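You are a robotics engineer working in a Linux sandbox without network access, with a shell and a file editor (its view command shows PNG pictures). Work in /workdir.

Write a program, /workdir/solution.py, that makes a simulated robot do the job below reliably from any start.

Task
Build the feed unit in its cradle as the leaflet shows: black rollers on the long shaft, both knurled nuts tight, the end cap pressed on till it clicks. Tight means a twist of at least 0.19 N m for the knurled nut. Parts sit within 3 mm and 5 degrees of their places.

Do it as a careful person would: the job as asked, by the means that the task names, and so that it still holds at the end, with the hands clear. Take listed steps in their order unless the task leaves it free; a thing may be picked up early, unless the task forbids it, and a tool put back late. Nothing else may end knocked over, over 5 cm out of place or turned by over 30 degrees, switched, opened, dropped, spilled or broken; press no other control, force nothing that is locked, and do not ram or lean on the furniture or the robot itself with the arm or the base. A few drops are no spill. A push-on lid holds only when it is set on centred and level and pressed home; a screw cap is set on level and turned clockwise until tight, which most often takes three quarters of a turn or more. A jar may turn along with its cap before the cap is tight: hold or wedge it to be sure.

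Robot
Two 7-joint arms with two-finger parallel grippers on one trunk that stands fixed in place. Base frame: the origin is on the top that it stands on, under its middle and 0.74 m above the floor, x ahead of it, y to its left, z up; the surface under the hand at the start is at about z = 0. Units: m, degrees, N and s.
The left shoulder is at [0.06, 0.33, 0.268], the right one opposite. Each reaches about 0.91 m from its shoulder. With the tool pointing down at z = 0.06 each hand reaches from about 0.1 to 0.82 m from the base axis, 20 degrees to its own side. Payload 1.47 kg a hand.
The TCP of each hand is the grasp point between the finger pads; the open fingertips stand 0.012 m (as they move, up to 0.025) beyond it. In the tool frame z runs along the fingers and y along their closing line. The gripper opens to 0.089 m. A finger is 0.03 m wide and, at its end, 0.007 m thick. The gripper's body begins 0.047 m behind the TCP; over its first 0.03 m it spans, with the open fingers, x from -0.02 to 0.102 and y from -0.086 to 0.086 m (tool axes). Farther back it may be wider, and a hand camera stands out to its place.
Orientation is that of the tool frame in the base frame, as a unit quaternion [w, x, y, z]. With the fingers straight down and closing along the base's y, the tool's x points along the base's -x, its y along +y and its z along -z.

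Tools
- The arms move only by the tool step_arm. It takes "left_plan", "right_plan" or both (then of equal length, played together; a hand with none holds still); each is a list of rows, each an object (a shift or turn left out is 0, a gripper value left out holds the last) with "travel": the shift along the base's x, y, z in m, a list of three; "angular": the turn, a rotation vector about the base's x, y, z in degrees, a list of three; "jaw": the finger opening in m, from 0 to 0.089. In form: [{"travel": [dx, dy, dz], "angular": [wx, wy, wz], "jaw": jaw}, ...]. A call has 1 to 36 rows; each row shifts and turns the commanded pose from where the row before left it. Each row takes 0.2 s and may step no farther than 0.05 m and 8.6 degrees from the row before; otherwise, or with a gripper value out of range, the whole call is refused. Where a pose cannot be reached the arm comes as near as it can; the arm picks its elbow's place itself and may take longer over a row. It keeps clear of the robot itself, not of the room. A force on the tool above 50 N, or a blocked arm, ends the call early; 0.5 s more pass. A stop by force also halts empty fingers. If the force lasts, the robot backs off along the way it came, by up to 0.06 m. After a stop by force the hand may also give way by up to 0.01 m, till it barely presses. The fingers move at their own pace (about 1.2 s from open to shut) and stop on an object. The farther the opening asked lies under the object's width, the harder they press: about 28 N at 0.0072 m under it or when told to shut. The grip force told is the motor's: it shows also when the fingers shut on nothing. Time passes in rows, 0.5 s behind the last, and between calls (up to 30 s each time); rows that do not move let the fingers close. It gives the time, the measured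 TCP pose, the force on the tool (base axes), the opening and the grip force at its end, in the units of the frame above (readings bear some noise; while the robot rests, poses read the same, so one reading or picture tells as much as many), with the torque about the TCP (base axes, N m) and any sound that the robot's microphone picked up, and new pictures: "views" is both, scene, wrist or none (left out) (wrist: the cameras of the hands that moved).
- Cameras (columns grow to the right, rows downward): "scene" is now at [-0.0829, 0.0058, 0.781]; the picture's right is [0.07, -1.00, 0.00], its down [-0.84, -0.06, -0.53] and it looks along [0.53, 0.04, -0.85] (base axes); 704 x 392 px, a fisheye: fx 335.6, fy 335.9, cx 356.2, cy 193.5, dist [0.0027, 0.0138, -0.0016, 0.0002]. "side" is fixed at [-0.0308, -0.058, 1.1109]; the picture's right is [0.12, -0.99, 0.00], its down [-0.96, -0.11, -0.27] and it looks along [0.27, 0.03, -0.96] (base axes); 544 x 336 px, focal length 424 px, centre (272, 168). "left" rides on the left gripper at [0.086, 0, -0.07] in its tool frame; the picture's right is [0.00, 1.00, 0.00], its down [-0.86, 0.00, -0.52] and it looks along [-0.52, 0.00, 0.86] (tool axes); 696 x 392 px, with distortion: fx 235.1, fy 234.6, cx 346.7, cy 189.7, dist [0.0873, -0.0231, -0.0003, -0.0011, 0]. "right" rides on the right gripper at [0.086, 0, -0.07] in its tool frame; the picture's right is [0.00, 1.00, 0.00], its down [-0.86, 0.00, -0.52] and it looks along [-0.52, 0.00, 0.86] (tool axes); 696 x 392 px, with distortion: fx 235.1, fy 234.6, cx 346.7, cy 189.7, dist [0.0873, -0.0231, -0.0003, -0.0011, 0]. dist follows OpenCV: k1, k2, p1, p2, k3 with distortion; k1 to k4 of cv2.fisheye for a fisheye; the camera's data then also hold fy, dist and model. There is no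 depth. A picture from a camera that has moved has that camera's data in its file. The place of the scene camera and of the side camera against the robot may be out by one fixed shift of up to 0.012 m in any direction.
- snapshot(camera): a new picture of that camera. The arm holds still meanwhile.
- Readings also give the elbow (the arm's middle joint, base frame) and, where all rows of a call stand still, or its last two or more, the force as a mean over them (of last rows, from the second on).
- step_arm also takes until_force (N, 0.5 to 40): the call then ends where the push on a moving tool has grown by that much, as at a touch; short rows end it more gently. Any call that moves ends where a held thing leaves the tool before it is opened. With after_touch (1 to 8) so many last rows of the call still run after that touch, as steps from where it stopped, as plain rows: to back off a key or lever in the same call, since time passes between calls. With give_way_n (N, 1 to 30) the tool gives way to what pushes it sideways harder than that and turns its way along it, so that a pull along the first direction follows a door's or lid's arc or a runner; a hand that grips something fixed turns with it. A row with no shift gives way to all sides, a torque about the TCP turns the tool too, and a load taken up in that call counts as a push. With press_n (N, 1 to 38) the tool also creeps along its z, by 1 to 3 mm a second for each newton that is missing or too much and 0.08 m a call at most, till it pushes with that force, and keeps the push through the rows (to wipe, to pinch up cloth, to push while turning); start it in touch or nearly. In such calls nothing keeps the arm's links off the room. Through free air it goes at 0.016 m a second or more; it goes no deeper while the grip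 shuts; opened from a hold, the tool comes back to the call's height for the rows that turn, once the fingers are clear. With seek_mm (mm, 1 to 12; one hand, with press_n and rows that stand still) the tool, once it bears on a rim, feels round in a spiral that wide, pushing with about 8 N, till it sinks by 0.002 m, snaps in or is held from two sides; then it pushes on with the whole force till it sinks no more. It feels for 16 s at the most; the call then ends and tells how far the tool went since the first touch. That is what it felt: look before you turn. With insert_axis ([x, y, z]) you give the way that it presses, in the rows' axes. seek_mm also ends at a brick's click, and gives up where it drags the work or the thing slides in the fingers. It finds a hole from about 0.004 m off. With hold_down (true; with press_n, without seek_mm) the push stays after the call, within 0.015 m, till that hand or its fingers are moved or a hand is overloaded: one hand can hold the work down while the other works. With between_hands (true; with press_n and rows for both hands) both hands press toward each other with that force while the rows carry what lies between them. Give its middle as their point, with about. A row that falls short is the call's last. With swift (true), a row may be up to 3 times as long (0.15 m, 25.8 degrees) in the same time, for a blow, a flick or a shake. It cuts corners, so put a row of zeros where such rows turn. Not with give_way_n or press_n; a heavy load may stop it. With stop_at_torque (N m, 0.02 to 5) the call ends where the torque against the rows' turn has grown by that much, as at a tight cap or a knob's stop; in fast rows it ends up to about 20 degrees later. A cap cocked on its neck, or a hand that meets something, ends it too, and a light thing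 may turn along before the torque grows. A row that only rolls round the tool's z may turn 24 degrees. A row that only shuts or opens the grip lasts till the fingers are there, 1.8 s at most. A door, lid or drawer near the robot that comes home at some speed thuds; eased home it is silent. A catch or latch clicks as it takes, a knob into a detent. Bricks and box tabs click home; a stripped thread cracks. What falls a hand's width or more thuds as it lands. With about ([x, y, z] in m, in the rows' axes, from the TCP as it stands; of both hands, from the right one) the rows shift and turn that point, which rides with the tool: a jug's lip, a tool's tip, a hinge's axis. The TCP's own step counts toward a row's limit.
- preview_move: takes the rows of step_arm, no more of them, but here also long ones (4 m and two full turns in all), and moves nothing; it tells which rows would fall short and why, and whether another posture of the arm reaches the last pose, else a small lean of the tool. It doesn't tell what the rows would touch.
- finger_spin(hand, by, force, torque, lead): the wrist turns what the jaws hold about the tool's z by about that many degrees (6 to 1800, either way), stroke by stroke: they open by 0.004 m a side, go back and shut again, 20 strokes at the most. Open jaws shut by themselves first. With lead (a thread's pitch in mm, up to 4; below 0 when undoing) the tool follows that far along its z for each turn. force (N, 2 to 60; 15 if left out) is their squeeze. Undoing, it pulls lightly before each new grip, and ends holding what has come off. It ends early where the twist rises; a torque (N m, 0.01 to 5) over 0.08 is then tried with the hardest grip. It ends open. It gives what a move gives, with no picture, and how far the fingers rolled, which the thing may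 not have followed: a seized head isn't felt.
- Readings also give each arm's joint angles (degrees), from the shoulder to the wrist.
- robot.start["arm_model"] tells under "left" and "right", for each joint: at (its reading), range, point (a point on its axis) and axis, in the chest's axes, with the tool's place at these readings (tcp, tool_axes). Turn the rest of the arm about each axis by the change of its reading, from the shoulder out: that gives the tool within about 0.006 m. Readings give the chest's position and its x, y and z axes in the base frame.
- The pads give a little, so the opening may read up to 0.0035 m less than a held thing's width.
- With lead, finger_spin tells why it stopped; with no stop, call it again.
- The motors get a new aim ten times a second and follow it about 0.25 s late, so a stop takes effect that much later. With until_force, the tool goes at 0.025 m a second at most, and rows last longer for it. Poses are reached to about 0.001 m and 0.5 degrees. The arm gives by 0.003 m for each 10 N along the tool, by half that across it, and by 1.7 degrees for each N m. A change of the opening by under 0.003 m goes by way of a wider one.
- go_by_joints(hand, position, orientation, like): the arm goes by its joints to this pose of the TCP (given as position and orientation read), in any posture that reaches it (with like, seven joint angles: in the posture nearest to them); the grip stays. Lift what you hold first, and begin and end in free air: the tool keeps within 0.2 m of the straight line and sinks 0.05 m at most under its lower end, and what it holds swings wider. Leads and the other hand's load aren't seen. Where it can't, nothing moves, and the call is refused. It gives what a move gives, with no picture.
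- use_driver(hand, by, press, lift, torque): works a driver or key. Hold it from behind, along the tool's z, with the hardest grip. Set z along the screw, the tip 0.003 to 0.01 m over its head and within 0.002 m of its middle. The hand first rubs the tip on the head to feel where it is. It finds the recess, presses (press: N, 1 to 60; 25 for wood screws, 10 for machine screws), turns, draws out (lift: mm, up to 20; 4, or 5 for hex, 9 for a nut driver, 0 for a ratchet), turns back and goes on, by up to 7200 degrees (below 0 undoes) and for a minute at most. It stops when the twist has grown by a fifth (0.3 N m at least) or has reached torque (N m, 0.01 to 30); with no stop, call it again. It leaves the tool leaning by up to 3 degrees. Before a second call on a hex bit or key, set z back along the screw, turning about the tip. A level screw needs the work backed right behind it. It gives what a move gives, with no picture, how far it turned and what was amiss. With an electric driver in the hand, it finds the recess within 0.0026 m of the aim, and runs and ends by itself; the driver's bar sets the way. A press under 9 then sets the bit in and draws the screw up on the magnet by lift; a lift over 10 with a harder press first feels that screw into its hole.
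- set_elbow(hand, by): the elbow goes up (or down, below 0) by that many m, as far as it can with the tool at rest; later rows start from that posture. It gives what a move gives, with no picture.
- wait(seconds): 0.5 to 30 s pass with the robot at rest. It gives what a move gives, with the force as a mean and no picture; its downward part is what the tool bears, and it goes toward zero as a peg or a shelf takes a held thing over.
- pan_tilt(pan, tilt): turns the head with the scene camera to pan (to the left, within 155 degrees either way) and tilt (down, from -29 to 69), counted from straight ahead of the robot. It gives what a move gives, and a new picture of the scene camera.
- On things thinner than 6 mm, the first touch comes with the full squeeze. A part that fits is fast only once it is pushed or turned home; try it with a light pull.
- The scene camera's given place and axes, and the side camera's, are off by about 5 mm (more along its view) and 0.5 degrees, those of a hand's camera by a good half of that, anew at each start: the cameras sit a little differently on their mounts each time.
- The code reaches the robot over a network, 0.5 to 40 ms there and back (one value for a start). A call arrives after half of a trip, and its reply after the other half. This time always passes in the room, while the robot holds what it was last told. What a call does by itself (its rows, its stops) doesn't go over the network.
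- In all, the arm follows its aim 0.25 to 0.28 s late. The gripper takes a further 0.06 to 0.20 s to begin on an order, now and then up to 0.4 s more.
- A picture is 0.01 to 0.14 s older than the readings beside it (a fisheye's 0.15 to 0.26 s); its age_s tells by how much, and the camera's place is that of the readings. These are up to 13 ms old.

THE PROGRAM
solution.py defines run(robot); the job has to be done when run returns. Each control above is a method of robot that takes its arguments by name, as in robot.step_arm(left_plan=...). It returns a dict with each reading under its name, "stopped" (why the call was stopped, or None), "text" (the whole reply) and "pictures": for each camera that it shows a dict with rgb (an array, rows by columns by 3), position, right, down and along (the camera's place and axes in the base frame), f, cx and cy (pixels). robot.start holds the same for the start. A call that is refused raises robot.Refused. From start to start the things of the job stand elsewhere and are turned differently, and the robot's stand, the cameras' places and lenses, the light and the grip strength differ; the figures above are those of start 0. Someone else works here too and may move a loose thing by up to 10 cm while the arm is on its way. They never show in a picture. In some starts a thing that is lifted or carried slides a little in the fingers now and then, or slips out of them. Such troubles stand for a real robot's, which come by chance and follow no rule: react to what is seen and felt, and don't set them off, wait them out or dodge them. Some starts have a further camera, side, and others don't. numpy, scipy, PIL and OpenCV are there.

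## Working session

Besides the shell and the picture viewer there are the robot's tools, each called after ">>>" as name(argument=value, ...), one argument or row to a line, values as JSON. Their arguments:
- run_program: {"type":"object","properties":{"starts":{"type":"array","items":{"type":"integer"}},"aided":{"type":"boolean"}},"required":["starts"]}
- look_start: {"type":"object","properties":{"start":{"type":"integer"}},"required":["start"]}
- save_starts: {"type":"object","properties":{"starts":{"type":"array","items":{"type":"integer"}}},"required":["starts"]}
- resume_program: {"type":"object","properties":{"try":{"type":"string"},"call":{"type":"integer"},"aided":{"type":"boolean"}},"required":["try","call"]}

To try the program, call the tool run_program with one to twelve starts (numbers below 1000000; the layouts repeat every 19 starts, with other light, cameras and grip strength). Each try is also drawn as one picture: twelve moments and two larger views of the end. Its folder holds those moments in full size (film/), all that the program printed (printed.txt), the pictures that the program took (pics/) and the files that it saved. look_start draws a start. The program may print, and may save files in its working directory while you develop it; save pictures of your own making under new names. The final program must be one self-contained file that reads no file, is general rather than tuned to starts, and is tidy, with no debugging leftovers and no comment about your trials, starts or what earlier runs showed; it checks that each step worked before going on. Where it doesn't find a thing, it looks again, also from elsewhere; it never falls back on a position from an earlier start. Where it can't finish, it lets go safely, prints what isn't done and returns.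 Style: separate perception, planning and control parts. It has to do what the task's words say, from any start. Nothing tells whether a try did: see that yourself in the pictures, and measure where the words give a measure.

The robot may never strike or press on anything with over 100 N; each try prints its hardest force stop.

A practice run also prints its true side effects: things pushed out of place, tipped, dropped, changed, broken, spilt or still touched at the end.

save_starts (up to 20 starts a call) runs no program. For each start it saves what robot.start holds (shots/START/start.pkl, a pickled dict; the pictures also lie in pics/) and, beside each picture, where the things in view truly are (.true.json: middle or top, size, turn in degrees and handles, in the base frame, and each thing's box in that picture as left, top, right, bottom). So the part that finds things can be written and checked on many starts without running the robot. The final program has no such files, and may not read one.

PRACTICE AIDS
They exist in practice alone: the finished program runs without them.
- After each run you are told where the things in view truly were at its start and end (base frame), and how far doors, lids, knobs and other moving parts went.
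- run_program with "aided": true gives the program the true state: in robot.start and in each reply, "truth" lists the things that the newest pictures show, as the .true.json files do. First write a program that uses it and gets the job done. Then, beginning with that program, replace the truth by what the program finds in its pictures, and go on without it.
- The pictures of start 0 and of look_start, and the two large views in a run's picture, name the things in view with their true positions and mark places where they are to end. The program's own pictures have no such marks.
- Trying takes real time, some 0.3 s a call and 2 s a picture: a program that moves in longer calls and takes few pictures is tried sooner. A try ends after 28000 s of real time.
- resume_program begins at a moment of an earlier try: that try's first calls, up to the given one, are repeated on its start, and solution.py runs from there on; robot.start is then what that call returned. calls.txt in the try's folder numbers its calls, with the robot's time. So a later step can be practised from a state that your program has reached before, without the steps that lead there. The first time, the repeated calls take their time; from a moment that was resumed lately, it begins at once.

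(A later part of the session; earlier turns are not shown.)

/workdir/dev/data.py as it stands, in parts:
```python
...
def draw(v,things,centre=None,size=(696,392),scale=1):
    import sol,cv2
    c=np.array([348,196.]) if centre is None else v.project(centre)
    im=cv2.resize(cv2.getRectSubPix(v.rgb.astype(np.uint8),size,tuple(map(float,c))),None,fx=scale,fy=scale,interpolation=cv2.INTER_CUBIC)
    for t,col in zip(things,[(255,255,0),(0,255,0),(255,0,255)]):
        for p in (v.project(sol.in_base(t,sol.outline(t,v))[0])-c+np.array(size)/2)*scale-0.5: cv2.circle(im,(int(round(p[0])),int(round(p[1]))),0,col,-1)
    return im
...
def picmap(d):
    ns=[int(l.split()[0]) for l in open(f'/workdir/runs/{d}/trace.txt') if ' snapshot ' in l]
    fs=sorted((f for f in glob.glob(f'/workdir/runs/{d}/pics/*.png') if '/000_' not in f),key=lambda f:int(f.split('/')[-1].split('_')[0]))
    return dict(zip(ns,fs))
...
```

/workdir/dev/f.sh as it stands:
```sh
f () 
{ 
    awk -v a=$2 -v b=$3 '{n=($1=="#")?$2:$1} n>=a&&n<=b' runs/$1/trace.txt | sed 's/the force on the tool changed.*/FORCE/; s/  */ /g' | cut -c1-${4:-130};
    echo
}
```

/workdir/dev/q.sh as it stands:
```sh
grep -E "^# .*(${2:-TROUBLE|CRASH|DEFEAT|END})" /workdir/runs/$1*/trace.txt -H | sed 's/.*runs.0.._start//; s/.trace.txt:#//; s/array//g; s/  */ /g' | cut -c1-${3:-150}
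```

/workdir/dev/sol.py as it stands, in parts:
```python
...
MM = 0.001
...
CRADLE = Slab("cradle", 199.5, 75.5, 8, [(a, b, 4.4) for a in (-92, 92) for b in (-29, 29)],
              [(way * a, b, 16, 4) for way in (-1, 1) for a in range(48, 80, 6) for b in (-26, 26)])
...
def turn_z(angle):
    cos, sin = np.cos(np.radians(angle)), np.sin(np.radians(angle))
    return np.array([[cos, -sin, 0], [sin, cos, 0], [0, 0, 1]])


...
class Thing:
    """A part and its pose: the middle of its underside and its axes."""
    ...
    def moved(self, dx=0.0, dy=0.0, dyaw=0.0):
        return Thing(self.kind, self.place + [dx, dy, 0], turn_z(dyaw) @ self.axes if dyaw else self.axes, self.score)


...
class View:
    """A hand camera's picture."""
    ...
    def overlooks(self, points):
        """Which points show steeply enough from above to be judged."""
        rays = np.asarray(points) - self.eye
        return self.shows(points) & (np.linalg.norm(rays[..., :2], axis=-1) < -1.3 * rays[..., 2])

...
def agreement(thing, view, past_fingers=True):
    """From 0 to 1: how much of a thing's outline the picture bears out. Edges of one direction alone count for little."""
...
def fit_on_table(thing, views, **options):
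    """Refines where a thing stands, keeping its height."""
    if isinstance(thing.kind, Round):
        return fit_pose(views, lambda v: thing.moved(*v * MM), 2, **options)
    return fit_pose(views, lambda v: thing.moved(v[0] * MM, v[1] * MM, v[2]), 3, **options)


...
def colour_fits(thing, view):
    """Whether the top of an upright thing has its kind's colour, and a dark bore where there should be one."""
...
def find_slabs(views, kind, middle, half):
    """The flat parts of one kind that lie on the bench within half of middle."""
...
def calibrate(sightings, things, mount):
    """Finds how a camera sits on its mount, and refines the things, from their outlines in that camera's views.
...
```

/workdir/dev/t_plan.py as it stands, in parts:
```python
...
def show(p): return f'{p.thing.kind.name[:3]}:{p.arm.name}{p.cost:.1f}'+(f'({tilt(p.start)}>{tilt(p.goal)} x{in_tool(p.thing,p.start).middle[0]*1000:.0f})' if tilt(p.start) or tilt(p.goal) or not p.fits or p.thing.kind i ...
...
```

```bash
cd /workdir; cp -r dev/src dev/src_024; sh dev/q.sh 024 "TROUBLE|CRASH|DEFEAT|END|DROP|REFUSED|PREVIEW" 125
```

```text
57 220 DROP long shaft 5 19
57 222 TROUBLE the long shaft slipped out of the fingers
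57 302 TROUBLE it has slid in the fingers
57 370 TROUBLE it does not show in its place
57 716 TROUBLE the white roller slipped out of the fingers
57 838 TROUBLE the flanged bush slipped out of the fingers
57 1031 END 20 1960.0 real 3665 cpu 200
60 149 TROUBLE the lower frame is no longer where it was
60 244 TROUBLE the flanged bush is no longer where it was
60 375 DROP long shaft 4 21
60 377 TROUBLE the long shaft slipped out of the fingers
60 562 DROP black roller 12 18
60 564 TROUBLE the black roller slipped out of the fingers
60 617 PREVIEW left hand would fall short: row 10, 11, 12, 13, 14, 15, 16, 17, 18 (row 10: the arm would meet the other arm; 
60 617 TROUBLE the left hand did not get to [ 0.26 -0.21 0.1 ] (out of reach)
60 618 PREVIEW left hand would fall short: row 10, 11, 12, 13, 14, 15, 16, 17, 18, 19, 20, 21, 22, 23, 24, 25, 26, 27, 28, 29
60 618 TROUBLE the left hand did not get to [ 0.23 -0.22 0.09] (out of reach)
60 738 TROUBLE no hand can take it where it is
60 784 PREVIEW left hand would fall short: row 9, 10, 11, 12, 13, 14, 15, 16, 17, 18 (row 9: the arm would meet the other arm
60 784 TROUBLE the left hand did not get to [ 0.26 -0.21 0.1 ] (out of reach)
60 785 PREVIEW left hand would fall short: row 10, 11, 12, 13, 14, 15, 16, 17, 18, 19, 20, 21, 22, 23, 24, 25, 26, 27, 28, 29
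60 785 TROUBLE the left hand did not get to [ 0.23 -0.22 0.09] (out of reach)
60 802 TROUBLE no hand can take it where it is
60 862 TROUBLE no hand can take it where it is
60 862 DEFEAT the black roller could not be fitted
60 867 END 11 1454.7 real 2293 cpu 267
62 233 DROP long shaft 15 21
62 235 TROUBLE the long shaft slipped out of the fingers
62 435 DROP short shaft 13 19
62 437 TROUBLE the short shaft slipped out of the fingers
62 515 TROUBLE it has slid in the fingers
62 517 TROUBLE the short shaft slipped out of the fingers
62 585 TROUBLE the short shaft slipped out of the fingers
62 645 TROUBLE no hand can take it where it is
62 705 TROUBLE no hand can take it where it is
62 705 DEFEAT the short shaft could not be fitted
62 707 END 4 1320.1 real 2177 cpu 432
63 239 DROP long shaft 11 19
63 241 TROUBLE the long shaft slipped out of the fingers
63 327 PREVIEW left hand would fall short: row 1, 2 (row 1: joint 1, 7 at its end (1 is at the shoulder); short by 0.007 m an
63 327 TROUBLE the left hand did not get to [0.09 0.68 0.35] (out of reach)
63 496 TROUBLE the spacer sleeve is no longer where it was
63 727 DROP flanged bush 5 19
63 729 TROUBLE the flanged bush slipped out of the fingers
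63 956 END 20 1737.2 real 3428 cpu 153
64 125 DROP lower frame 3 9
64 127 TROUBLE the lower frame slipped out of the fingers
64 172 TROUBLE the right hand did not get to [ 0.32 -0.14 0.06] (stopped in row 1 (right hand): the force on the tool changed
64 239 TROUBLE it has slid in the fingers
64 255 TROUBLE the short shaft is no longer where it was
64 440 TROUBLE it does not go in
64 656 TROUBLE it does not sit home
64 668 TROUBLE the right hand did not get to [ 0.36 -0.3 0.03] (stopped in row 1 (right hand): the force on the tool changed 
64 675 TROUBLE the right hand did not get to [ 0.36 -0.3 0.03] (stopped in row 1 (right hand): the force on the tool changed 
64 743 TROUBLE the top plate slipped out of the fingers
64 838 DROP flanged bush 8 20
64 840 TROUBLE the flanged bush slipped out of the fingers
64 914 TROUBLE the flanged bush slipped out of the fingers
64 1026 TROUBLE it does not sit home
64 1028 TROUBLE the flanged bush slipped out of the fingers
64 1077 TROUBLE the right hand did not get to [ 0.38 -0.27 0.08] (stopped in row 20 (right hand): the force on the tool passe
64 1096 TROUBLE the left hand did not get to [ 0.42 -0.24 0.09] (stopped in row 19 (left hand): the force on the tool passed 
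64 1100 TROUBLE the left hand did not get to [ 0.39 -0.26 0.06] (stopped in row 1 (left hand): the force on the tool changed 
64 1109 TROUBLE the right hand did not get to [ 0.39 -0.26 0.06] (stopped in row 1 (right hand): the force on the tool change
64 1113 TROUBLE the right hand did not get to [ 0.39 -0.26 0.06] (stopped in row 1 (right hand): the force on the tool change
64 1117 TROUBLE the right hand did not get to [ 0.39 -0.26 0.06] (stopped in row 1 (right hand): the force on the tool change
64 1131 TROUBLE the left hand did not get to [ 0.39 -0.26 0.03] (stopped in row 1 (left hand): the force on the tool changed 
64 1261 TROUBLE it does not go in
64 1266 DEFEAT the flanged bush could not be fitted
64 1268 END 14 2087.4 real 4194 cpu 300
65 307 DROP short shaft 14 21
65 309 TROUBLE the short shaft slipped out of the fingers
65 708 DROP knurled nut 15 17
65 710 TROUBLE the knurled nut slipped out of the fingers
65 915 END 20 1652.7 real 3618 cpu 113
66 542 DROP top plate 6 17
66 544 TROUBLE the top plate slipped out of the fingers
66 834 DROP end cap 18 19
66 836 TROUBLE the end cap slipped out of the fingers
66 909 PREVIEW right hand would fall short: row 30, 31, 32, 33, 34, 35, 36 (row 30: the arm would meet the robot's body; shor
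66 909 TROUBLE the right hand did not get to [-0.02 -0.47 0.15] (out of reach)
66 997 END 20 1757.2 real 3312 cpu 148
67 164 TROUBLE the belt pulley is no longer where it was
67 345 DROP long shaft 8 19
67 347 TROUBLE the long shaft slipped out of the fingers
67 833 TROUBLE it has come off its post
67 1036 END 20 1918.4 real 3921 cpu 134
69 412 TROUBLE the spacer sleeve is no longer where it was
69 554 DROP top plate 12 16
69 556 TROUBLE the top plate slipped out of the fingers
69 679 DROP flanged bush 16 21
69 681 TROUBLE the flanged bush slipped out of the fingers
69 947 END 20 1683.3 real 3224 cpu 95
72 91 TROUBLE the white roller is no longer where it was
72 135 PREVIEW left hand would fall short: row 12, 13, 14 (row 12: the arm would meet the other arm; short by 0.013 m and 0.0
72 135 TROUBLE the left hand did not get to [ 0.23 -0.26 0.08] (out of reach)
72 283 PREVIEW right hand would fall short: row 30 (row 30: joint 1 at its end (1 is at the shoulder); short by 0.045 m and 8
72 283 TROUBLE the right hand did not get to [ 0.09 -0.68 0.35] (out of reach)
72 326 DROP lower frame 11 14
72 328 TROUBLE the lower frame slipped out of the fingers
72 556 DROP short shaft 10 30
72 558 TROUBLE the short shaft slipped out of the fingers
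72 1067 END 20 2032.5 real 4101 cpu 269
73 237 DROP short shaft 19 21
73 239 TROUBLE the short shaft slipped out of the fingers
73 299 TROUBLE no hand can take it where it is
73 342 TROUBLE no hand can take it where it is
73 587 TROUBLE the black roller is no longer where it was
73 795 TROUBLE the knurled nut slipped out of the fingers
73 989 DROP belt pulley 3 22
73 991 TROUBLE the belt pulley slipped out of the fingers
73 1098 END 20 1979.4 real 3914 cpu 149
75 136 TROUBLE the white roller is no longer where it was
75 291 TROUBLE it does not sit home
75 348 TROUBLE it does not sit home
75 556 DROP black roller 2 22
75 558 TROUBLE the black roller slipped out of the fingers
75 749 TROUBLE the black roller is no longer where it was
75 1023 TROUBLE it has slid in the fingers
75 1352 TROUBLE it does not show in its place
75 1534 PREVIEW right hand would fall short: row 30, 31, 32, 33, 34 (row 30: the arm would meet the robot's body; short by 0.
75 1534 TROUBLE the right hand did not get to [-0.09 -0.09 0.11] (out of reach)
75 1535 PREVIEW right hand would fall short: row 29, 30, 31, 32, 33, 34 (row 29: the arm would meet the robot's body; short b
75 1535 TROUBLE the right hand did not get to [-0.1 -0.11 0.11] (out of reach)
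75 1536 PREVIEW right hand would fall short: row 32, 33, 34 (row 32: the arm would meet the robot's body; short by 0.004 m an
75 1536 TROUBLE the right hand did not get to [-0.05 -0.11 0.1 ] (out of reach)
75 1539 PREVIEW left hand would fall short: row 34, 35, 36 (row 34: the arm would meet the robot's body; short by 0.028 m and
75 1539 TROUBLE the left hand did not get to [-0.1 -0.01 0.16] (out of reach)
75 1545 PREVIEW left hand would fall short: row 11 (row 11: the arm would meet the robot's body; short by 0.012 m and 1.0 deg
75 1545 TROUBLE the left hand did not get to [-0.12 -0.12 0.1 ] (out of reach)
75 1560 PREVIEW right hand would fall short: row 13, 14, 15, 16, 17, 18, 19, 20, 21, 22, 23, 24, 25, 26, 27 (row 13: the arm 
75 1560 TROUBLE the right hand did not get to [-0.04 -0.17 0.08] (out of reach)
75 1564 PREVIEW left hand would fall short: row 36 (row 36: the arm would meet the robot's body; short by 0.02 m and 5.0 degr
75 1564 TROUBLE the left hand did not get to [-0.11 -0.03 0.19] (out of reach)
75 1570 PREVIEW left hand would fall short: row 5, 6, 7, 9, 10, 11, 12, 13, 14 (row 5: the arm would meet the other arm; shor
75 1570 TROUBLE the left hand did not get to [-0.13 -0.17 0.09] (out of reach)
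75 1582 TROUBLE it is nowhere to be seen
75 1742 PREVIEW right hand would fall short: row 30, 31, 32, 33, 34 (row 30: the arm would meet the robot's body; short by 0.
75 1742 TROUBLE the right hand did not get to [-0.09 -0.09 0.11] (out of reach)
75 1743 PREVIEW right hand would fall short: row 29, 30, 31, 32, 33 (row 29: the arm would meet the robot's body; short by 0.
75 1743 TROUBLE the right hand did not get to [-0.1 -0.1 0.12] (out of reach)
75 1744 PREVIEW right hand would fall short: row 33 (row 33: the arm would meet the robot's body; short by 0.024 m and 8.0 de
75 1744 TROUBLE the right hand did not get to [-0.05 -0.11 0.1 ] (out of reach)
75 1747 PREVIEW left hand would fall short: row 34, 35, 36 (row 34: the arm would meet the robot's body; short by 0.021 m and
75 1747 TROUBLE the left hand did not get to [-0.1 -0.01 0.16] (out of reach)
75 1753 PREVIEW left hand would fall short: row 11 (row 11: the arm would meet the robot's body; short by 0.012 m and 1.0 deg
75 1753 TROUBLE the left hand did not get to [-0.12 -0.12 0.1 ] (out of reach)
75 1792 TROUBLE it is nowhere to be seen
75 1943 PREVIEW right hand would fall short: row 30, 31, 32, 33, 34 (row 30: the arm would meet the robot's body; short by 0.
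75 1943 TROUBLE the right hand did not get to [-0.09 -0.09 0.11] (out of reach)
75 1944 PREVIEW right hand would fall short: row 29, 30, 31, 32, 33 (row 29: the arm would meet the robot's body; short by 0.
75 1944 TROUBLE the right hand did not get to [-0.1 -0.1 0.12] (out of reach)
75 1945 PREVIEW right hand would fall short: row 33 (row 33: the arm would meet the robot's body; short by 0.025 m and 8.0 de
75 1945 TROUBLE the right hand did not get to [-0.05 -0.11 0.1 ] (out of reach)
75 1948 PREVIEW left hand would fall short: row 34, 35, 36 (row 34: the arm would meet the robot's body; short by 0.024 m and
75 1948 TROUBLE the left hand did not get to [-0.1 -0.01 0.16] (out of reach)
75 1954 PREVIEW left hand would fall short: row 11 (row 11: the arm would meet the robot's body; short by 0.012 m and 1.0 deg
75 1954 TROUBLE the left hand did not get to [-0.12 -0.12 0.1 ] (out of reach)
75 2000 TROUBLE it is nowhere to be seen
75 2000 DEFEAT the white roller could not be fitted
75 2004 END 12 3145.4 real 4479 cpu 478
```

```bash
cd /workdir; bash -c '. dev/f.sh; f 024_start64 100 175 150' | grep "^#"; echo; sh dev/q.sh 02 "sees_in_unit lower" 110 | head -50
```

```text
# 105 SEEN take spacer sleeve [0.2 0.4 0. ] 0.69 true [-0.1 0.7 0. 0. ]
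# 112 TAKE 0 lower frame right fit cost 1.1 [461. -71. 0.] lean 0 tilt 0 0 roll 214 231 t 164.2
# 121 SEEN take lower frame [-0.9 -0.2 0. ] 0.44 true [-1. 0.3 0. 0. ]
# 125 DROP lower frame 3 9
# 127 TROUBLE the lower frame slipped out of the fingers
# 131 SEEN sees_in_unit lower frame [2.2 0.4 0. ] 0.30 true [104.4 41.2 -8. 0. ]
# 135 SEEN sees_in_unit lower frame [-2.2 0.3 0. ] 0.29 true [104.4 41.2 -8. 0. ]
# 139 SEEN sees_in_unit lower frame [ 2.4 -1.6 0. ] 0.33 true [104.4 41.2 -8. 0. ]
# 139 SEARCH []
# 139 TAKE 1 flanged bush right fit cost 0.5 [495. 57. 0.] lean 0 tilt 0 0 roll 78 80 t 202.5
# 144 SEEN take flanged bush [-0.5 -0.9 0. ] 0.58 true [-0.9 -0.7 -0. 0. ]
# 151 SEEN fit flanged bush [0.3 0.4 0. ] 0.50 true [-0.6 0. 0.4 0. ]
# 154 DOWN [ 0.13 -0.01 10. ] False
# 159 SEEN sees_in_unit flanged bush [ 2. -1.7 0. ] 0.70 true [ 0.4 -1.3 -2. 0. ]
# 159 TAKE 2 flanged bush right fit cost 0.5 [200. -53. 0.] lean 0 tilt 0 0 roll 57 54 t 232.1
# 164 SEEN take flanged bush [0.4 0.2 0. ] 0.58 true [-0.8 -0.1 -0. 0. ]
# 170 SEEN fit flanged bush [0.9 0.9 0. ] 0.47 true [-0.5 0.2 0.4 1. ]
# 172 TROUBLE the right hand did not get to [ 0.32 -0.14 0.06] (stopped in row 1 (right hand): FORCE

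38 156 SEEN sees_in_unit lower frame [0.5 0. 0. ] 0.61 true [ 0.1 -0. 0. 0. ]
39 162 SEEN sees_in_unit lower frame [-0.7 -0.4 0. ] 0.63 true [ 0. -0.3 0. 0. ]
40 107 SEEN sees_in_unit lower frame [ 0.6 -0.3 0. ] 0.69 true [-0.2 0.3 0. 0. ]
41 202 SEEN sees_in_unit lower frame [-0.1 -0.2 0. ] 0.73 true [-0.3 -0.5 0. 0. ]
42 143 SEEN sees_in_unit lower frame [-0.6 0. 0. ] 0.65 true [-0.3 -0.2 0. 0. ]
47 135 SEEN sees_in_unit lower frame [-0.3 -0.1 0. ] 0.68 true [-0.2 -0. 0. 0. ]
51 227 SEEN sees_in_unit lower frame [-0.5 0.1 0. ] 0.66 true [-0.3 0.1 0. 0. ]
52 141 SEEN sees_in_unit lower frame [-0.2 -0.1 0. ] 0.68 true [-0.8 -0.5 0. 0. ]
56 168 SEEN sees_in_unit lower frame [0.1 0.3 0. ] 0.66 true [-0.3 -0.3 0. 0. ]
38 123 SEEN sees_in_unit lower frame [-0.5 -0.4 0. ] 0.66 true [0.1 0. 0. 0. ]
41 329 SEEN sees_in_unit lower frame [0.2 0.3 0. ] 0.69 true [0.7 0.4 0. 0. ]
44 195 SEEN sees_in_unit lower frame [-0.3 0.4 0. ] 0.72 true [-0.2 0.5 0. 0. ]
45 237 SEEN sees_in_unit lower frame [-0. 0.4 0. ] 0.72 true [0.3 0.7 0. 0. ]
46 196 SEEN sees_in_unit lower frame [-0.2 0.2 0. ] 0.63 true [-0.1 1.2 0. 0. ]
48 161 SEEN sees_in_unit lower frame [0. 0.4 0. ] 0.67 true [ 0.4 -0. 0. 0. ]
49 200 SEEN sees_in_unit lower frame [-0.6 -0.5 0. ] 0.68 true [-0.1 -0.3 0. 0. ]
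53 216 SEEN sees_in_unit lower frame [-0.6 -0. 0. ] 0.73 true [-0.3 0.2 0. 0. ]
54 168 SEEN sees_in_unit lower frame [ 0.7 -0.1 0. ] 0.66 true [-0.5 -0.3 0. 0. ]
55 328 SEEN sees_in_unit lower frame [-0.4 -0.3 0. ] 0.60 true [-0. 0.6 0. 0. ]
41 196 SEEN sees_in_unit lower frame [-0.2 0.3 0. ] 0.70 true [-0.3 -0.5 0. 0. ]
43 181 SEEN sees_in_unit lower frame [-0.2 0.5 0. ] 0.71 true [-0. 0.9 0. 0. ]
50 238 SEEN sees_in_unit lower frame [-0.2 0.2 0. ] 0.71 true [-0.6 -0.1 0. 0. ]
53 103 SEEN sees_in_unit lower frame [1.9 0.2 0. ] 0.27 true [80.8 88.3 -5. 12. ]
53 107 SEEN sees_in_unit lower frame [-2.2 -1. 0. ] 0.32 true [80.8 88.3 -5. 12. ]
53 111 SEEN sees_in_unit lower frame [1.8 2. 0. ] 0.26 true [80.8 88.3 -5. 12. ]
53 115 SEEN sees_in_unit lower frame [-2.2 0.9 0. ] 0.32 true [80.8 88.3 -5. 12. ]
57 163 SEEN sees_in_unit lower frame [-0.1 -0.1 0. ] 0.64 true [-0.2 0.5 0. 0. ]
60 239 SEEN sees_in_unit lower frame [0.1 0.2 0. ] 0.64 true [-0.1 0.6 0. 0. ]
62 172 SEEN sees_in_unit lower frame [ 0.5 -0.3 0. ] 0.63 true [-0.5 -0. 0. 0. ]
63 168 SEEN sees_in_unit lower frame [ 0.1 -0.1 0. ] 0.65 true [0.5 0.4 0. 0. ]
64 131 SEEN sees_in_unit lower frame [2.2 0.4 0. ] 0.30 true [104.4 41.2 -8. 0. ]
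64 135 SEEN sees_in_unit lower frame [-2.2 0.3 0. ] 0.29 true [104.4 41.2 -8. 0. ]
64 139 SEEN sees_in_unit lower frame [ 2.4 -1.6 0. ] 0.33 true [104.4 41.2 -8. 0. ]
65 219 SEEN sees_in_unit lower frame [ 0. -0.5 0. ] 0.67 true [-0.3 0. 0. 0. ]
66 184 SEEN sees_in_unit lower frame [-0.9 0.3 0. ] 0.72 true [-0.1 -0.2 0. 0. ]
67 284 SEEN sees_in_unit lower frame [-0.6 -0.1 0. ] 0.61 true [ 0.6 -0.6 0. 0. ]
69 182 SEEN sees_in_unit lower frame [-0.2 -0.2 0. ] 0.62 true [-0.2 -0.3 0. 0. ]
72 332 SEEN sees_in_unit lower frame [-1.4 -0.9 0. ] 0.25 true [13.8 29.3 6. 5. ]
72 337 SEEN sees_in_unit lower frame [ 0.9 -0. 0. ] 0.26 true [13.8 29.3 6. 5. ]
72 341 SEEN sees_in_unit lower frame [-1.3 0.5 0. ] 0.27 true [13.8 29.3 6. 5. ]
72 345 SEEN sees_in_unit lower frame [ 0.5 -1.7 0. ] 0.29 true [13.8 29.3 6. 5. ]
72 465 SEEN sees_in_unit lower frame [-0.6 0.1 0. ] 0.63 true [-0.2 0.3 0. 0. ]
73 143 SEEN sees_in_unit lower frame [-0.4 0.3 0. ] 0.68 true [-0.6 0.5 0. 0. ]
75 382 SEEN sees_in_unit lower frame [-0.6 0. 0. ] 0.58 true [-0.1 -0.1 0. 0. ]
```

```bash
cd /workdir; cat > dev/t_unit.py <<'E'
import re,glob,collections,numpy as np
D=collections.defaultdict(list)
for f in sorted(glob.glob('/workdir/runs/02*/trace.txt')):
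    step=None
    for l in open(f):
        m=re.match(r'# \d+ TAKE (\d+)',l)
        if m: step=int(m[1])
        m=re.match(r'# (\d+) SEEN sees_in_unit (.*?) \[(.*?)\] (\S+) true (.*)',l)
        if m:
            sh=np.array(m[3].split(),float); s=float(m[4])*(np.hypot(*sh[:2])<3.5)
            t=None if m[5]=='None' else np.array(m[5].strip('[]').split(),float)
            ok=t is not None and np.linalg.norm(t[:3])<3.2
            D[m[2]+(' top' if m[2]=='flanged bush' and step>5 else ''),ok].append((s,f.split('/')[3],m[1]))
for k in sorted(D):
    v=sorted(D[k]); print(k,len(v),[x[0] for x in (v[:7] if k[1] else v[::-1][:7])],'med',v[len(v)//2][0], (v[0] if k[1] else v[-1])[1:])
E
python dev/t_unit.py
```

```text
('belt pulley', False) 11 [np.float64(0.6), np.float64(0.57), np.float64(0.57), np.float64(0.57), np.float64(0.55), np.float64(0.54), np.float64(0.53)] med 0.54 ('021_start56', '591')
('belt pulley', np.True_) 6 [np.float64(0.38), np.float64(0.49), np.float64(0.54), np.float64(0.55), np.float64(0.55), np.float64(0.56)] med 0.55 ('021_start51', '736')
('black roller', False) 13 [np.float64(0.23), np.float64(0.22), np.float64(0.22), np.float64(0.22), np.float64(0.21), np.float64(0.21), np.float64(0.19)] med 0.19 ('024_start60', '568')
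('black roller', np.True_) 44 [np.float64(0.31), np.float64(0.37), np.float64(0.37), np.float64(0.38), np.float64(0.38), np.float64(0.39), np.float64(0.39)] med 0.45 ('022_start55', '721')
('end cap', False) 3 [np.float64(0.31), np.float64(0.26), np.float64(0.14)] med 0.26 ('024_start66', '840')
('flanged bush', np.False_) 8 [np.float64(0.43), np.float64(0.31), np.float64(0.31), np.float64(0.28), np.float64(0.28), np.float64(0.27), np.float64(0.26)] med 0.28 ('022_start45', '277')
('flanged bush', np.True_) 61 [np.float64(0.51), np.float64(0.53), np.float64(0.55), np.float64(0.55), np.float64(0.55), np.float64(0.56), np.float64(0.57)] med 0.63 ('024_start63', '225')
('flanged bush top', np.False_) 7 [np.float64(0.21), np.float64(0.19), np.float64(0.18), np.float64(0.18), np.float64(0.17), np.float64(0.15), np.float64(0.15)] med 0.18 ('021_start47', '488')
('flanged bush top', np.True_) 32 [np.float64(0.46), np.float64(0.47), np.float64(0.47), np.float64(0.47), np.float64(0.48), np.float64(0.48), np.float64(0.5)] med 0.53 ('021_start39', '506')
('knurled nut', False) 12 [np.float64(0.13), np.float64(0.1), np.float64(0.1), np.float64(0.1), np.float64(0.09), np.float64(0.09), np.float64(0.09)] med 0.09 ('024_start67', '841')
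('long shaft', np.False_) 12 [np.float64(0.2), np.float64(0.2), np.float64(0.19), np.float64(0.16), np.float64(0.16), np.float64(0.15), np.float64(0.15)] med 0.15 ('024_start57', '382')
('long shaft', np.True_) 28 [np.float64(0.39), np.float64(0.39), np.float64(0.42), np.float64(0.42), np.float64(0.42), np.float64(0.45), np.float64(0.45)] med 0.47 ('021_start52', '223')
('lower frame', np.False_) 11 [np.float64(0.33), np.float64(0.32), np.float64(0.32), np.float64(0.3), np.float64(0.29), np.float64(0.29), np.float64(0.27)] med 0.29 ('024_start64', '139')
('lower frame', np.True_) 33 [np.float64(0.58), np.float64(0.6), np.float64(0.61), np.float64(0.61), np.float64(0.62), np.float64(0.63), np.float64(0.63)] med 0.66 ('024_start75', '382')
('short shaft', np.False_) 11 [np.float64(0.2), np.float64(0.19), np.float64(0.19), np.float64(0.18), np.float64(0.18), np.float64(0.17), np.float64(0.16)] med 0.17 ('024_start73', '243')
('short shaft', np.True_) 27 [np.float64(0.37), np.float64(0.37), np.float64(0.38), np.float64(0.41), np.float64(0.41), np.float64(0.42), np.float64(0.42)] med 0.44 ('021_start39', '241')
('spacer sleeve', np.False_) 12 [np.float64(0.35), np.float64(0.33), np.float64(0.28), np.float64(0.27), np.float64(0.23), np.float64(0.23), np.float64(0.0)] med 0.23 ('022_start44', '619')
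('spacer sleeve', np.True_) 121 [np.float64(0.25), np.float64(0.28), np.float64(0.28), np.float64(0.29), np.float64(0.3), np.float64(0.3), np.float64(0.3)] med 0.39 ('021_start56', '273')
('top plate', np.False_) 13 [np.float64(0.43), np.float64(0.18), np.float64(0.17), np.float64(0.16), np.float64(0.16), np.float64(0.16), np.float64(0.16)] med 0.16 ('024_start64', '826')
('top plate', np.True_) 19 [np.float64(0.52), np.float64(0.54), np.float64(0.55), np.float64(0.56), np.float64(0.56), np.float64(0.56), np.float64(0.56)] med 0.58 ('021_start51', '610')
('white roller', np.False_) 8 [np.float64(0.23), np.float64(0.22), np.float64(0.21), np.float64(0.21), np.float64(0.2), np.float64(0.2), np.float64(0.19)] med 0.21 ('022_start44', '723')
('white roller', np.True_) 55 [np.float64(0.0), np.float64(0.0), np.float64(0.22), np.float64(0.24), np.float64(0.26), np.float64(0.26), np.float64(0.32)] med 0.44 ('024_start75', '1344')
```

```bash
cd /workdir; bash -c '. dev/f.sh; f 024_start75 1300 1353 150' | grep "^#"; cat dev/data.py | head -60
```

```text
# 1304 DOWN [ 2.88 0.03 111.9 ] True
# 1305 STIR [ 3.05 -0.57 112. ]
# 1308 DOWN [ 3.08 1.83 112. ] True
# 1309 STIR [ 3.45 1.53 112. ]
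# 1313 DOWN [ 0.08 1.33 111.9 ] True
# 1314 STIR [ 0.98 1.63 111.9 ]
# 1317 DOWN [ -1.62 2.03 112. ] True
# 1318 STIR [ -1.75 2.23 112. ]
# 1321 DOWN [ -2.12 0.63 112.1 ] True
# 1322 STIR [ -1.85 -0.17 112. ]
# 1329 DOWN [ -1.12 -1.37 112.1 ] True
# 1330 STIR [ -1.15 -1.17 112.1 ]
# 1337 DOWN [ 0.08 -2.47 90.1 ] True
# 1338 STIR [ 0.38 -2.87 85.4 ]
# 1339 DOWN [ 0.48 -3.57 71.9 ] True
# 1344 SEEN sees_in_unit white roller [ 2.9 -2. 0. ] 0.00 true [ 0.9 -0.6 0. 0. ]
# 1348 SEEN sees_in_unit white roller [ 3.4 -0.4 0. ] 0.26 true [ 0.9 -0.6 0. 0. ]
# 1352 SEEN sees_in_unit white roller [-0.8 2.2 0. ] 0.32 true [ 0.9 -0.6 0. 0. ]
# 1352 TROUBLE it does not show in its place
import pickle,glob,json,numpy as np
from PIL import Image
np.set_printoptions(precision=2,suppress=True,linewidth=170)
def survey(s): return pickle.load(open(glob.glob(f'/workdir/runs/00[789]_start{s+19}/log.pkl')[0],'rb'))[1:]
def log(n): return pickle.load(open(glob.glob(f'/workdir/runs/{n:03d}_start*/log.pkl')[0],'rb'))
def truth(s):
    th={}
    for f in glob.glob(f'/workdir/shots/{s}/pics/*.true.json'):
        for t in json.load(open(f))['things']: th[(t['name'],tuple(t['centre']))]=t
    return list(th.values())
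def cradle_xy(s):
    t=[t for t in truth(s) if t['name']=='long drive shaft'][0]['centre']; return np.array([t[0]-0.07,t[1]-0.299,0])
def drop(s): return pickle.load(open(f'/workdir/runs/011_start{s}/drop.pkl','rb'))
def pic(d,n):
    f=glob.glob(f'/workdir/runs/{d}/pics/{n:03d}_*.png')[0]; j=json.load(open(f[:-3]+'json')); j['rgb']=np.array(Image.open(f).convert('RGB')); return j
def rec(d): return pickle.load(open(f'/workdir/runs/{d}/rec.pkl','rb'))
def view(d,n,eye=None,axes=None,earlier=None):
    import sol
    v=sol.View(pic(d,n))
    if eye is not None: v.eye,v.axes=eye,axes
    if earlier: v.earlier=view(d,earlier)
    return v
def thing(t):
    import sol
    N={k.name:k for k in vars(sol).values() if isinstance(k,(sol.Round,sol.Slab))}; N[None]=None
    return sol.Thing(N[t[0]],*t[1:])
def draw(v,things,centre=None,size=(696,392),scale=1):
    import sol,cv2
    c=np.array([348,196.]) if centre is None else v.project(centre)
    im=cv2.resize(cv2.getRectSubPix(v.rgb.astype(np.uint8),size,tuple(map(float,c))),None,fx=scale,fy=scale,interpolation=cv2.INTER_CUBIC)
    for t,col in zip(things,[(255,255,0),(0,255,0),(255,0,255)]):
        for p in (v.project(sol.in_base(t,sol.outline(t,v))[0])-c+np.array(size)/2)*scale-0.5: cv2.circle(im,(int(round(p[0])),int(round(p[1]))),0,col,-1)
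    return im
def show(tiles,cols):
    import cv2
    tiles=list(tiles)+[tiles[0]*0]*(-len(tiles)%cols)
    cv2.imwrite('/workdir/pics/m.png',np.vstack([np.hstack(tiles[i:i+cols]) for i in range(0,len(tiles),cols)])[...,::-1])
import functools
@functools.lru_cache(None)
def picmap(d):
    ns=[int(l.split()[0]) for l in open(f'/workdir/runs/{d}/trace.txt') if ' snapshot ' in l]
    fs=sorted((f for f in glob.glob(f'/workdir/runs/{d}/pics/*.png') if '/000_' not in f),key=lambda f:int(f.split('/')[-1].split('_')[0]))
    return dict(zip(ns,fs))
def pic(d,n):
    f=picmap(d)[n]; j=json.load(open(f[:-3]+'json')); j['rgb']=np.array(Image.open(f).convert('RGB')); return j
```

```bash
cd /workdir; sh dev/q.sh 024_start75 "TAKE|TROUBLE|EXAM|DROP" 150 | head -90
```

```text
75 83 TAKE 0 black roller right aside cost 0.9 [ 266. -416. 0.] lean 0 tilt 0 0 roll 173 172 t 98.9
75 101 TAKE 0 spacer sleeve right aside cost 1.3 [ 231. -266. 0.] lean 0 tilt 15 15 roll 169 168 t 143.2
75 116 TAKE 0 spacer sleeve right aside cost 1.3 [ 252. -316. 0.] lean 0 tilt -10 -10 roll 326 303 t 164.9
75 131 TAKE 0 white roller right aside cost 1.1 [ 130. -407. 0.] lean 0 tilt 32 32 roll 197 216 t 187.8
75 136 TROUBLE the white roller is no longer where it was
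75 195 EXAM white roller [ 82. -433. 10.] 0.23 -> [ 81. -433. 8.] lean 1 score 0.31 true [ 1. -2.1 2.1 0. ]
75 195 TAKE 0 flanged bush right aside cost 1.1 [ 231. -186. 0.] lean 0 tilt 8 8 roll 190 186 t 301.3
75 214 TAKE 0 flanged bush right aside cost 1.1 [ 149. -130. 0.] lean 0 tilt 8 8 roll 184 186 t 330.3
75 230 TAKE 0 white roller right aside cost 1.3 [ 81. -433. 0.] lean 0 tilt 32 32 roll 226 235 t 352.7
75 246 TAKE 0 lower frame right fit cost 1.1 [475. -9. 0.] lean 0 tilt 0 0 roll 228 231 t 379.3
75 291 TROUBLE it does not sit home
75 296 TAKE 0 lower frame right fit cost 1.2 [475. -9. 0.] lean 0 tilt 8 8 roll 48 51 t 447.5
75 348 TROUBLE it does not sit home
75 353 TAKE 0 lower frame left fit cost 1.2 [474. -9. 0.] lean 0 tilt 8 8 roll 125 150 t 522.4
75 382 TAKE 1 flanged bush left fit cost 0.5 [163. 35. 0.] lean 0 tilt 0 0 roll 181 179 t 567.5
75 405 TAKE 2 flanged bush left fit cost 0.5 [182. 95. 0.] lean 0 tilt 0 0 roll 153 151 t 599.1
75 434 TAKE 3 long shaft left fit cost 0.4 [392. 174. 5.] lean 0 tilt 0 0 roll 85 89 t 636.6
75 459 TAKE 4 short shaft left fit cost 0.5 [392. 126. 5.] lean 0 tilt 0 0 roll 142 141 t 666.5
75 482 TAKE 5 spacer sleeve left fit cost 0.6 [ 222. -124. 0.] lean 0 tilt 0 0 roll 130 129 t 696.5
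75 511 TAKE 6 spacer sleeve right fit cost 0.8 [ 362. -473. 0.] lean 0 tilt 0 0 roll 215 214 t 738.8
75 547 TAKE 7 black roller right fit cost 0.5 [ 424. -404. 0.] lean 0 tilt 0 0 roll 212 210 t 796.4
75 556 DROP black roller 2 22
75 558 TROUBLE the black roller slipped out of the fingers
75 616 EXAM black roller [ 428. -385. 10.] 0.56 -> [ 426. -386. 11.] lean 168 score 0.18 true [ 3.1 1.3 -1.4 0. ]
75 628 EXAM black roller [ 428. -385. 9.] 0.41 -> [ 432. -386. 13.] lean 10 score 0.17 true [-3.2 1.4 -2.8 0. ]
75 645 EXAM black roller [ 538. -111. 17.] 0.15 -> [538. -96. 16.] lean 103 score 0.08 true [-148.8 -132.3 -6.3 0. ]
75 663 EXAM black roller [ 158. -512. 15.] 0.14 -> [ 174. -509. 19.] lean 58 score 0.08 true [255. 124.3 -9.3 0. ]
75 677 EXAM black roller [395. 116. 13.] 0.14 -> [402. 123. 19.] lean 106 score 0.13 true [ -12.6 -350.7 -9. 0. ]
75 744 EXAM black roller [ 429. -384. 10.] 0.44 -> [ 426. -386. 11.] lean 170 score 0.19 true [ 3.1 1.2 -1.4 0. ]
75 744 TAKE 7 black roller right fit cost 0.5 [ 426. -386. 0.] lean 0 tilt 0 0 roll 249 250 t 1119.7
75 749 TROUBLE the black roller is no longer where it was
75 806 EXAM black roller [ 428. -385. 10.] 0.53 -> [ 426. -386. 11.] lean 169 score 0.18 true [ 3. 1.4 -0.9 0. ]
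75 818 EXAM black roller [ 428. -385. 10.] 0.39 -> [ 433. -388. 13.] lean 171 score 0.18 true [-3.5 2.5 -3.1 0. ]
75 832 EXAM black roller [400. 176. 14.] 0.15 -> [393. 186. 17.] lean 92 score 0.17 true [ -3.9 -414.5 -7.5 0. ]
75 850 EXAM black roller [ 538. -101. 17.] 0.14 -> [540. -93. 16.] lean 106 score 0.07 true [-151.1 -135.1 -5.8 0. ]
75 862 EXAM black roller [ 366. -100. 22.] 0.12 -> [369. -86. 18.] lean 91 score 0.07 true [ 19.5 -141.7 -8.5 0. ]
75 927 EXAM black roller [ 429. -384. 10.] 0.38 -> [ 426. -386. 11.] lean 169 score 0.18 true [ 3. 1.4 -1.4 0. ]
75 939 EXAM black roller [ 428. -385. 8.] 0.29 -> [ 425. -388. 12.] lean 178 score 0.18 true [ 4.2 2.6 -2.2 0. ]
75 952 EXAM black roller [400. 180. 15.] 0.20 -> [401. 177. 17.] lean 91 score 0.13 true [ -12.1 -404.7 -6.6 0. ]
75 964 EXAM black roller [401. 121. 13.] 0.16 -> [403. 123. 17.] lean 87 score 0.14 true [ -13.8 -350.6 -7.2 0. ]
75 979 EXAM black roller [ 290. -197. 22.] 0.15 -> [ 304. -203. 37.] lean 106 score 0.09 true [ 85.1 -25.4 -26.7 0. ]
75 979 TAKE 7 black roller right fit cost 0.5 [ 389. -228. 0.] lean 0 tilt 0 0 roll 153 210 t 1545.0
75 1009 TAKE 8 white roller right fit cost 0.5 [ 322. -406. 0.] lean 0 tilt 0 0 roll 226 224 t 1592.5
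75 1023 TROUBLE it has slid in the fingers
75 1087 EXAM black roller [ 428. -385. 10.] 0.54 -> [ 430. -381. 9.] lean 2 score 0.20 true [-0.8 -4.1 1.3 0. ]
75 1087 TAKE 8 white roller right fit cost 0.5 [ 321. -406. 0.] lean 0 tilt 0 0 roll 256 254 t 1705.4
75 1112 TAKE 9 spacer sleeve right fit cost 0.6 [ 296. -464. 0.] lean 0 tilt 0 0 roll 250 250 t 1744.9
75 1145 TAKE 10 spacer sleeve right fit cost 0.6 [ 322. -344. 0.] lean 0 tilt 0 0 roll 303 254 t 1799.8
75 1171 TAKE 11 black roller right fit cost 0.5 [ 430. -381. 0.] lean 0 tilt 0 0 roll 278 250 t 1836.7
75 1229 TAKE 12 white roller right fit cost 0.7 [ 550. -420. 0.] lean 0 tilt 0 0 roll 60 54 t 1913.4
75 1352 TROUBLE it does not show in its place
75 1420 EXAM white roller [ 538. -108. 17.] 0.14 -> [533. -97. 20.] lean 107 score 0.02 true [-209.7 -13. 30.5 0. ]
75 1432 EXAM white roller [ 272. -143. 26.] 0.11 -> [ 284. -153. 23.] lean 121 score 0.07 true [39.3 11.6 26.6 0. ]
75 1444 EXAM white roller [338. -65. 23.] 0.10 -> [331. -57. 22.] lean 72 score 0.11 true [ -8. -52.7 28.2 0. ]
75 1463 EXAM white roller [ -14. -291. 19.] 0.10 -> [ -8. -298. 20.] lean 134 score 0.08 true [331.4 156.6 29.9 0. ]
75 1530 EXAM white roller [195. -49. 23.] 0.15 -> [190. -49. 23.] lean 115 score 0.04 true [132.9 -60.8 27.4 0. ]
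75 1534 TROUBLE the right hand did not get to [-0.09 -0.09 0.11] (out of reach)
75 1535 TROUBLE the right hand did not get to [-0.1 -0.11 0.11] (out of reach)
75 1536 TROUBLE the right hand did not get to [-0.05 -0.11 0.1 ] (out of reach)
75 1539 TROUBLE the left hand did not get to [-0.1 -0.01 0.16] (out of reach)
75 1545 TROUBLE the left hand did not get to [-0.12 -0.12 0.1 ] (out of reach)
75 1560 TROUBLE the right hand did not get to [-0.04 -0.17 0.08] (out of reach)
75 1564 TROUBLE the left hand did not get to [-0.11 -0.03 0.19] (out of reach)
75 1570 TROUBLE the left hand did not get to [-0.13 -0.17 0.09] (out of reach)
75 1570 EXAM white roller [ -18. -162. 16.] 0.14 -> [ -8. -178. 18.] lean 142 score 0.08 true [330.7 37.1 63.6 0. ]
75 1582 EXAM white roller [439. 291. 15.] 0.14 -> [445. 288. 16.] lean 111 score 0.08 true [-122. -397.9 34.1 0. ]
75 1582 TROUBLE it is nowhere to be seen
75 1642 EXAM white roller [ 539. -100. 18.] 0.14 -> [540. -95. 18.] lean 76 score 0.07 true [-216.8 -14.7 31.7 0. ]
75 1659 EXAM white roller [ 163. -491. 14.] 0.13 -> [ 168. -508. 18.] lean 102 score 0.06 true [155. 366.8 32. 0. ]
75 1671 EXAM white roller [ 451. -167. 22.] 0.12 -> [ 444. -184. 17.] lean 88 score 0.06 true [-121.2 43. 32.6 0. ]
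75 1685 EXAM white roller [ 572. -513. 18.] 0.12 -> [ 572. -506. 20.] lean 117 score 0.03 true [-249.1 364.9 30.2 0. ]
75 1742 TROUBLE the right hand did not get to [-0.09 -0.09 0.11] (out of reach)
75 1743 TROUBLE the right hand did not get to [-0.1 -0.1 0.12] (out of reach)
75 1744 TROUBLE the right hand did not get to [-0.05 -0.11 0.1 ] (out of reach)
75 1747 TROUBLE the left hand did not get to [-0.1 -0.01 0.16] (out of reach)
75 1753 TROUBLE the left hand did not get to [-0.12 -0.12 0.1 ] (out of reach)
75 1765 EXAM white roller [444. 290. 14.] 0.14 -> [445. 287. 16.] lean 110 score 0.07 true [-122.2 -397.3 34.2 0. ]
75 1780 EXAM white roller [ 46. 279. 1.] 0.13 -> [ 63. 277. 12.] lean 92 score 0.07 true [ 259.7 -387.2 37.6 0. ]
75 1792 EXAM white roller [110. 320. 4.] 0.13 -> [119. 307. 17.] lean 42 score 0.12 true [ 203.7 -416.9 33.1 0. ]
75 1792 TROUBLE it is nowhere to be seen
75 1846 EXAM white roller [539. -93. 18.] 0.18 -> [535. -89. 18.] lean 91 score 0.08 true [-212.2 -21.1 32.2 0. ]
75 1859 EXAM white roller [378. 280. 14.] 0.12 -> [379. 279. 15.] lean 34 score 0.05 true [ -55.9 -388.9 35.5 0. ]
75 1873 EXAM white roller [ 147. -492. 11.] 0.12 -> [ 135. -494. 16.] lean 100 score 0.05 true [187.8 353. 33.7 0. ]
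75 1886 EXAM white roller [400. 118. 13.] 0.10 -> [402. 122. 17.] lean 82 score 0.05 true [ -79.3 -232.4 33.3 0. ]
75 1943 TROUBLE the right hand did not get to [-0.09 -0.09 0.11] (out of reach)
75 1944 TROUBLE the right hand did not get to [-0.1 -0.1 0.12] (out of reach)
75 1945 TROUBLE the right hand did not get to [-0.05 -0.11 0.1 ] (out of reach)
75 1948 TROUBLE the left hand did not get to [-0.1 -0.01 0.16] (out of reach)
75 1954 TROUBLE the left hand did not get to [-0.12 -0.12 0.1 ] (out of reach)
75 1966 EXAM white roller [192. -49. 23.] 0.14 -> [189. -50. 23.] lean 66 score 0.05 true [134. -60.2 27.2 0. ]
```

```bash
cd /workdir; sh dev/q.sh 024 "SURVEY" 200; sh dev/q.sh 024_start75 "SEEN take" 150 | head -12
```

```text
57 82 SURVEY [322.16 -24.54 0. ] 90.06 20 [([-1.25, -0.03, -0.19, -0.67, 3.74, -4.48]), ([-1.5 , 0.38, 4.55, -1.16, -0.05, 4.09])]
60 65 SURVEY [ 322.13 -325.58 0. ] 90.01 20 [([-0.1 , 0.81, -0.09, 1.47, -0.82, 7.02]), ([ 1.59, 2.8 , -0.69, 4.38, -0.17, -0.21])]
62 71 SURVEY [ 322.5 -324.96 0. ] 90.06 20 [([-1.29, -0.22, -1.79, -1.05, 3.52, 3.79]), ([ 2.24, -0.14, -0.44, -1.5 , -0.3 , -0.14])]
63 82 SURVEY [ 321.48 -125.43 0. ] 90.01 20 [([ 4.69, 4.73, 0.23, 3.55, 7.39, -3.47]), ([ 0.68, -1.02, 5.19, 4.68, 5.24, 1.48])]
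64 84 SURVEY [ 322.64 -125.22 0. ] 90.04 20 [([-2.22, -1.73, -4.09, -6.84, 7.28, 0.89]), ([-0.67, 1.75, -1.09, -1.28, -8.12, 0.13])]
65 82 SURVEY [322.26 -25.01 0. ] 90.09 20 [([ -0.93, 0.9 , -10.56, -1.67, 4.78, 0.37]), ([ 0.16, -1.08, 1.87, 0.9 , 1.42, 1.12])]
66 85 SURVEY [ 322.09 -224.82 0. ] 90.02 20 [([ 0.63, -0.96, -9.7 , 1.02, 1.38, 0.8 ]), ([-1.25, -0.26, 2.13, -1.8 , -2.18, 6.32])]
67 136 SURVEY [321.37 -24.39 0. ] 90.06 19 [([-1.8 , 1.81, 0.86, 5.87, 4.35, -0.87]), ([ 3.31, 3.12, -4.95, -4.17, 1.55, -2.58])]
69 82 SURVEY [272.21 -74.68 0. ] 90.08 20 [([ 3.27, -4.26, 0.91, 5.53, 0.07, -4.89]), ([ 1.77, -0.3 , -5.09, -1.89, 2.39, -0.09])]
72 83 SURVEY [272.19 -75.33 0. ] 90.06 20 [([ 2.5 , 0.13, -6.48, -2.87, 4.4 , -3.84]), ([-4.08, 0.26, -2.07, -0.16, -5.24, 2.57])]
73 83 SURVEY [322.61 -25.54 0. ] 90.05 20 [([-2.94, -0.38, -6.11, -0.85, 3.83, -5.98]), ([-1.06, -2.42, -6.83, 2.44, 0.68, 2.94])]
75 83 SURVEY [ 322.13 -124.87 0. ] 89.92 20 [([ 1.69, -5.39, 12.16, -21.01, 1.3 , 0.81]), ([ 1.33, 2.48, -3.53, 0.5 , 3.59, 2.05])]
75 91 SEEN take black roller [ 3.1 -3.5 0. ] 0.51 true [-0.7 -0.2 0. 0. ]
75 106 SEEN take spacer sleeve [ 4.6 -0.6 0. ] 0.46 true [-0. 0. 0. 0.]
75 122 SEEN take spacer sleeve [-1.8 3.3 0. ] 0.52 true [-0.2 -0.1 0. 0. ]
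75 136 SEEN take white roller [ 2.1 -0.4 0. ] 0.10 true [-48.5 -28.4 0. 0. ]
75 201 SEEN take flanged bush [4.1 2.2 0. ] 0.58 true [ 0.1 0.1 -0. 0. ]
75 220 SEEN take flanged bush [3.1 3.5 0. ] 0.48 true [-0.6 0.3 -0. 0. ]
75 235 SEEN take white roller [-0.4 -1.7 0. ] 0.23 true [ 1. -2.1 0. 0. ]
75 255 SEEN take lower frame [0.3 2. 0. ] 0.30 true [-1.8 -0.3 0. 0. ]
75 305 SEEN take lower frame [ 0.2 -3. 0. ] 0.28 true [ 1.4 -0.1 0. 0. ]
75 365 SEEN take lower frame [0.1 0.6 0. ] 0.28 true [0.5 0.4 0. 0. ]
75 387 SEEN take flanged bush [-1.3 -3.3 0. ] 0.54 true [-0.8 -3.8 0. 0. ]
75 410 SEEN take flanged bush [-1.2 -3.8 0. ] 0.44 true [-0.7 -3.8 0. 0. ]
```

```bash
cd /workdir/dev; cat > t_c2.py <<'E'
import sys; from data import *; from sol import *
def survey_views(d):
    end=[int(l.split()[1]) for l in open(f'/workdir/runs/{d}/trace.txt') if 'SURVEY' in l][0]
    V={'left':[],'right':[]}
    for n,f in picmap(d).items():
        if n<=min(end,90): V[f.split('_')[-1][:-4]].append(View(pic(d,n)))
    return V
def sight(d):
    V=survey_views(d); first=V['right'].pop(0)
    cr=find_slabs([first],CRADLE,(0.35,-0.1),(0.2,0.45))[0]
    return cr,{h:[(v,0,s) for v in V[h] if v.overlooks(cr.place) for s in find_slabs([v],CRADLE,cr.place,0.05)[:1]] for h in V},V
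if __name__=='__main__':
    cr,S,V=sight(sys.argv[1])
    for h in S:
        for v,_,s in S[h]: print(h,v.eye,s.place*1000,'%.2f %.2f'%(s.yaw,s.score))
        m,r=calibrate(S[h],[S[h][0][2]],np.zeros(6)); print(m*1000,r[0].place*1000,[round(agreement(r[0],v),2) for v,_,_ in S[h]])
        if h=='right': show([draw(v,r,r[0].place,(330,196),2) for v,_,_ in S[h]][-6:],2)
E
OMP_NUM_THREADS=1 python t_c2.py 024_start75
```

```text
left [0.33 0.26 0.32] [ 318.93 -120.87    0.  ] 90.05 0.49
left [0.42 0.08 0.32] [ 323.53 -120.83    0.  ] 90.08 0.52
left [ 0.26 -0.16  0.32] [ 323.03 -127.13    0.  ] 90.15 0.52
left [ 0.46 -0.11  0.32] [ 326.88 -126.58    0.  ] 90.12 0.43
left [ 0.25 -0.1   0.25] [ 319.17 -125.58    0.  ] 90.18 0.46
left [ 0.31 -0.21  0.25] [ 323.76 -125.16    0.  ] 90.20 0.47
left [ 0.41 -0.15  0.25] [ 324.07 -121.84    0.  ] 90.18 0.44
left [ 0.35 -0.04  0.25] [ 320.07 -122.51    0.  ] 89.98 0.40
[ 1.33  2.48 -3.53  0.5   3.59  2.05] [ 321.7  -125.08    0.  ] [0.48, 0.57, 0.51, 0.39, 0.55, 0.59, 0.55, 0.57]
right [ 0.33 -0.51  0.32] [ 324.71 -126.1     0.  ] 89.05 0.41
right [ 0.26 -0.09  0.32] [ 324.1  -120.92    0.  ] 89.46 0.48
[  1.69  -5.39  12.16 -21.01   1.3    0.81] [ 322.56 -124.66    0.  ] [0.45, 0.49]
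```

```bash
cd /workdir/dev; cat > x5.py <<'E'
from t_c2 import *
cr,S,V=sight('024_start75')
T=Thing(CRADLE,[0.322,-0.125,0],turn_z(90))
tiles=[]
for v in V['right']:
    t=max((fit_on_table(T.moved(a*MM,b*MM),[v]) for a in (-4,0,4) for b in (-4,0,4)),key=lambda t:t.score)
    print(v.eye,v.overlooks(T.place),t.place*1000,'%.2f %.2f'%(t.yaw,t.score),colour_fits(t,v))
    tiles.append(draw(v,[t],t.place,(330,196),2))
show(tiles[-4:],2)
E
OMP_NUM_THREADS=1 python x5.py
```

```text
[ 0.46 -0.51  0.32] True [ 322.46 -124.8     0.  ] 89.75 0.39 True
[ 0.33 -0.51  0.32] True [ 324.77 -126.06    0.  ] 89.06 0.41 True
[ 0.41 -0.32  0.32] True [ 327.55 -120.24    0.  ] 89.79 0.43 True
[ 0.26 -0.09  0.32] True [ 324.12 -120.9     0.  ] 89.47 0.48 True
[ 0.46 -0.14  0.32] True [ 316.63 -118.71    0.  ] 89.99 0.32 True
[ 0.25 -0.11  0.25] True [ 319.22 -128.82    0.  ] 89.52 0.33 True
[ 0.34 -0.04  0.25] True [ 323.18 -124.14    0.  ] 89.41 0.35 True
[ 0.42 -0.13  0.25] True [ 325.09 -128.36    0.  ] 89.52 0.34 True
[ 0.32 -0.21  0.25] True [ 323.53 -125.67    0.  ] 90.04 0.34 True
```

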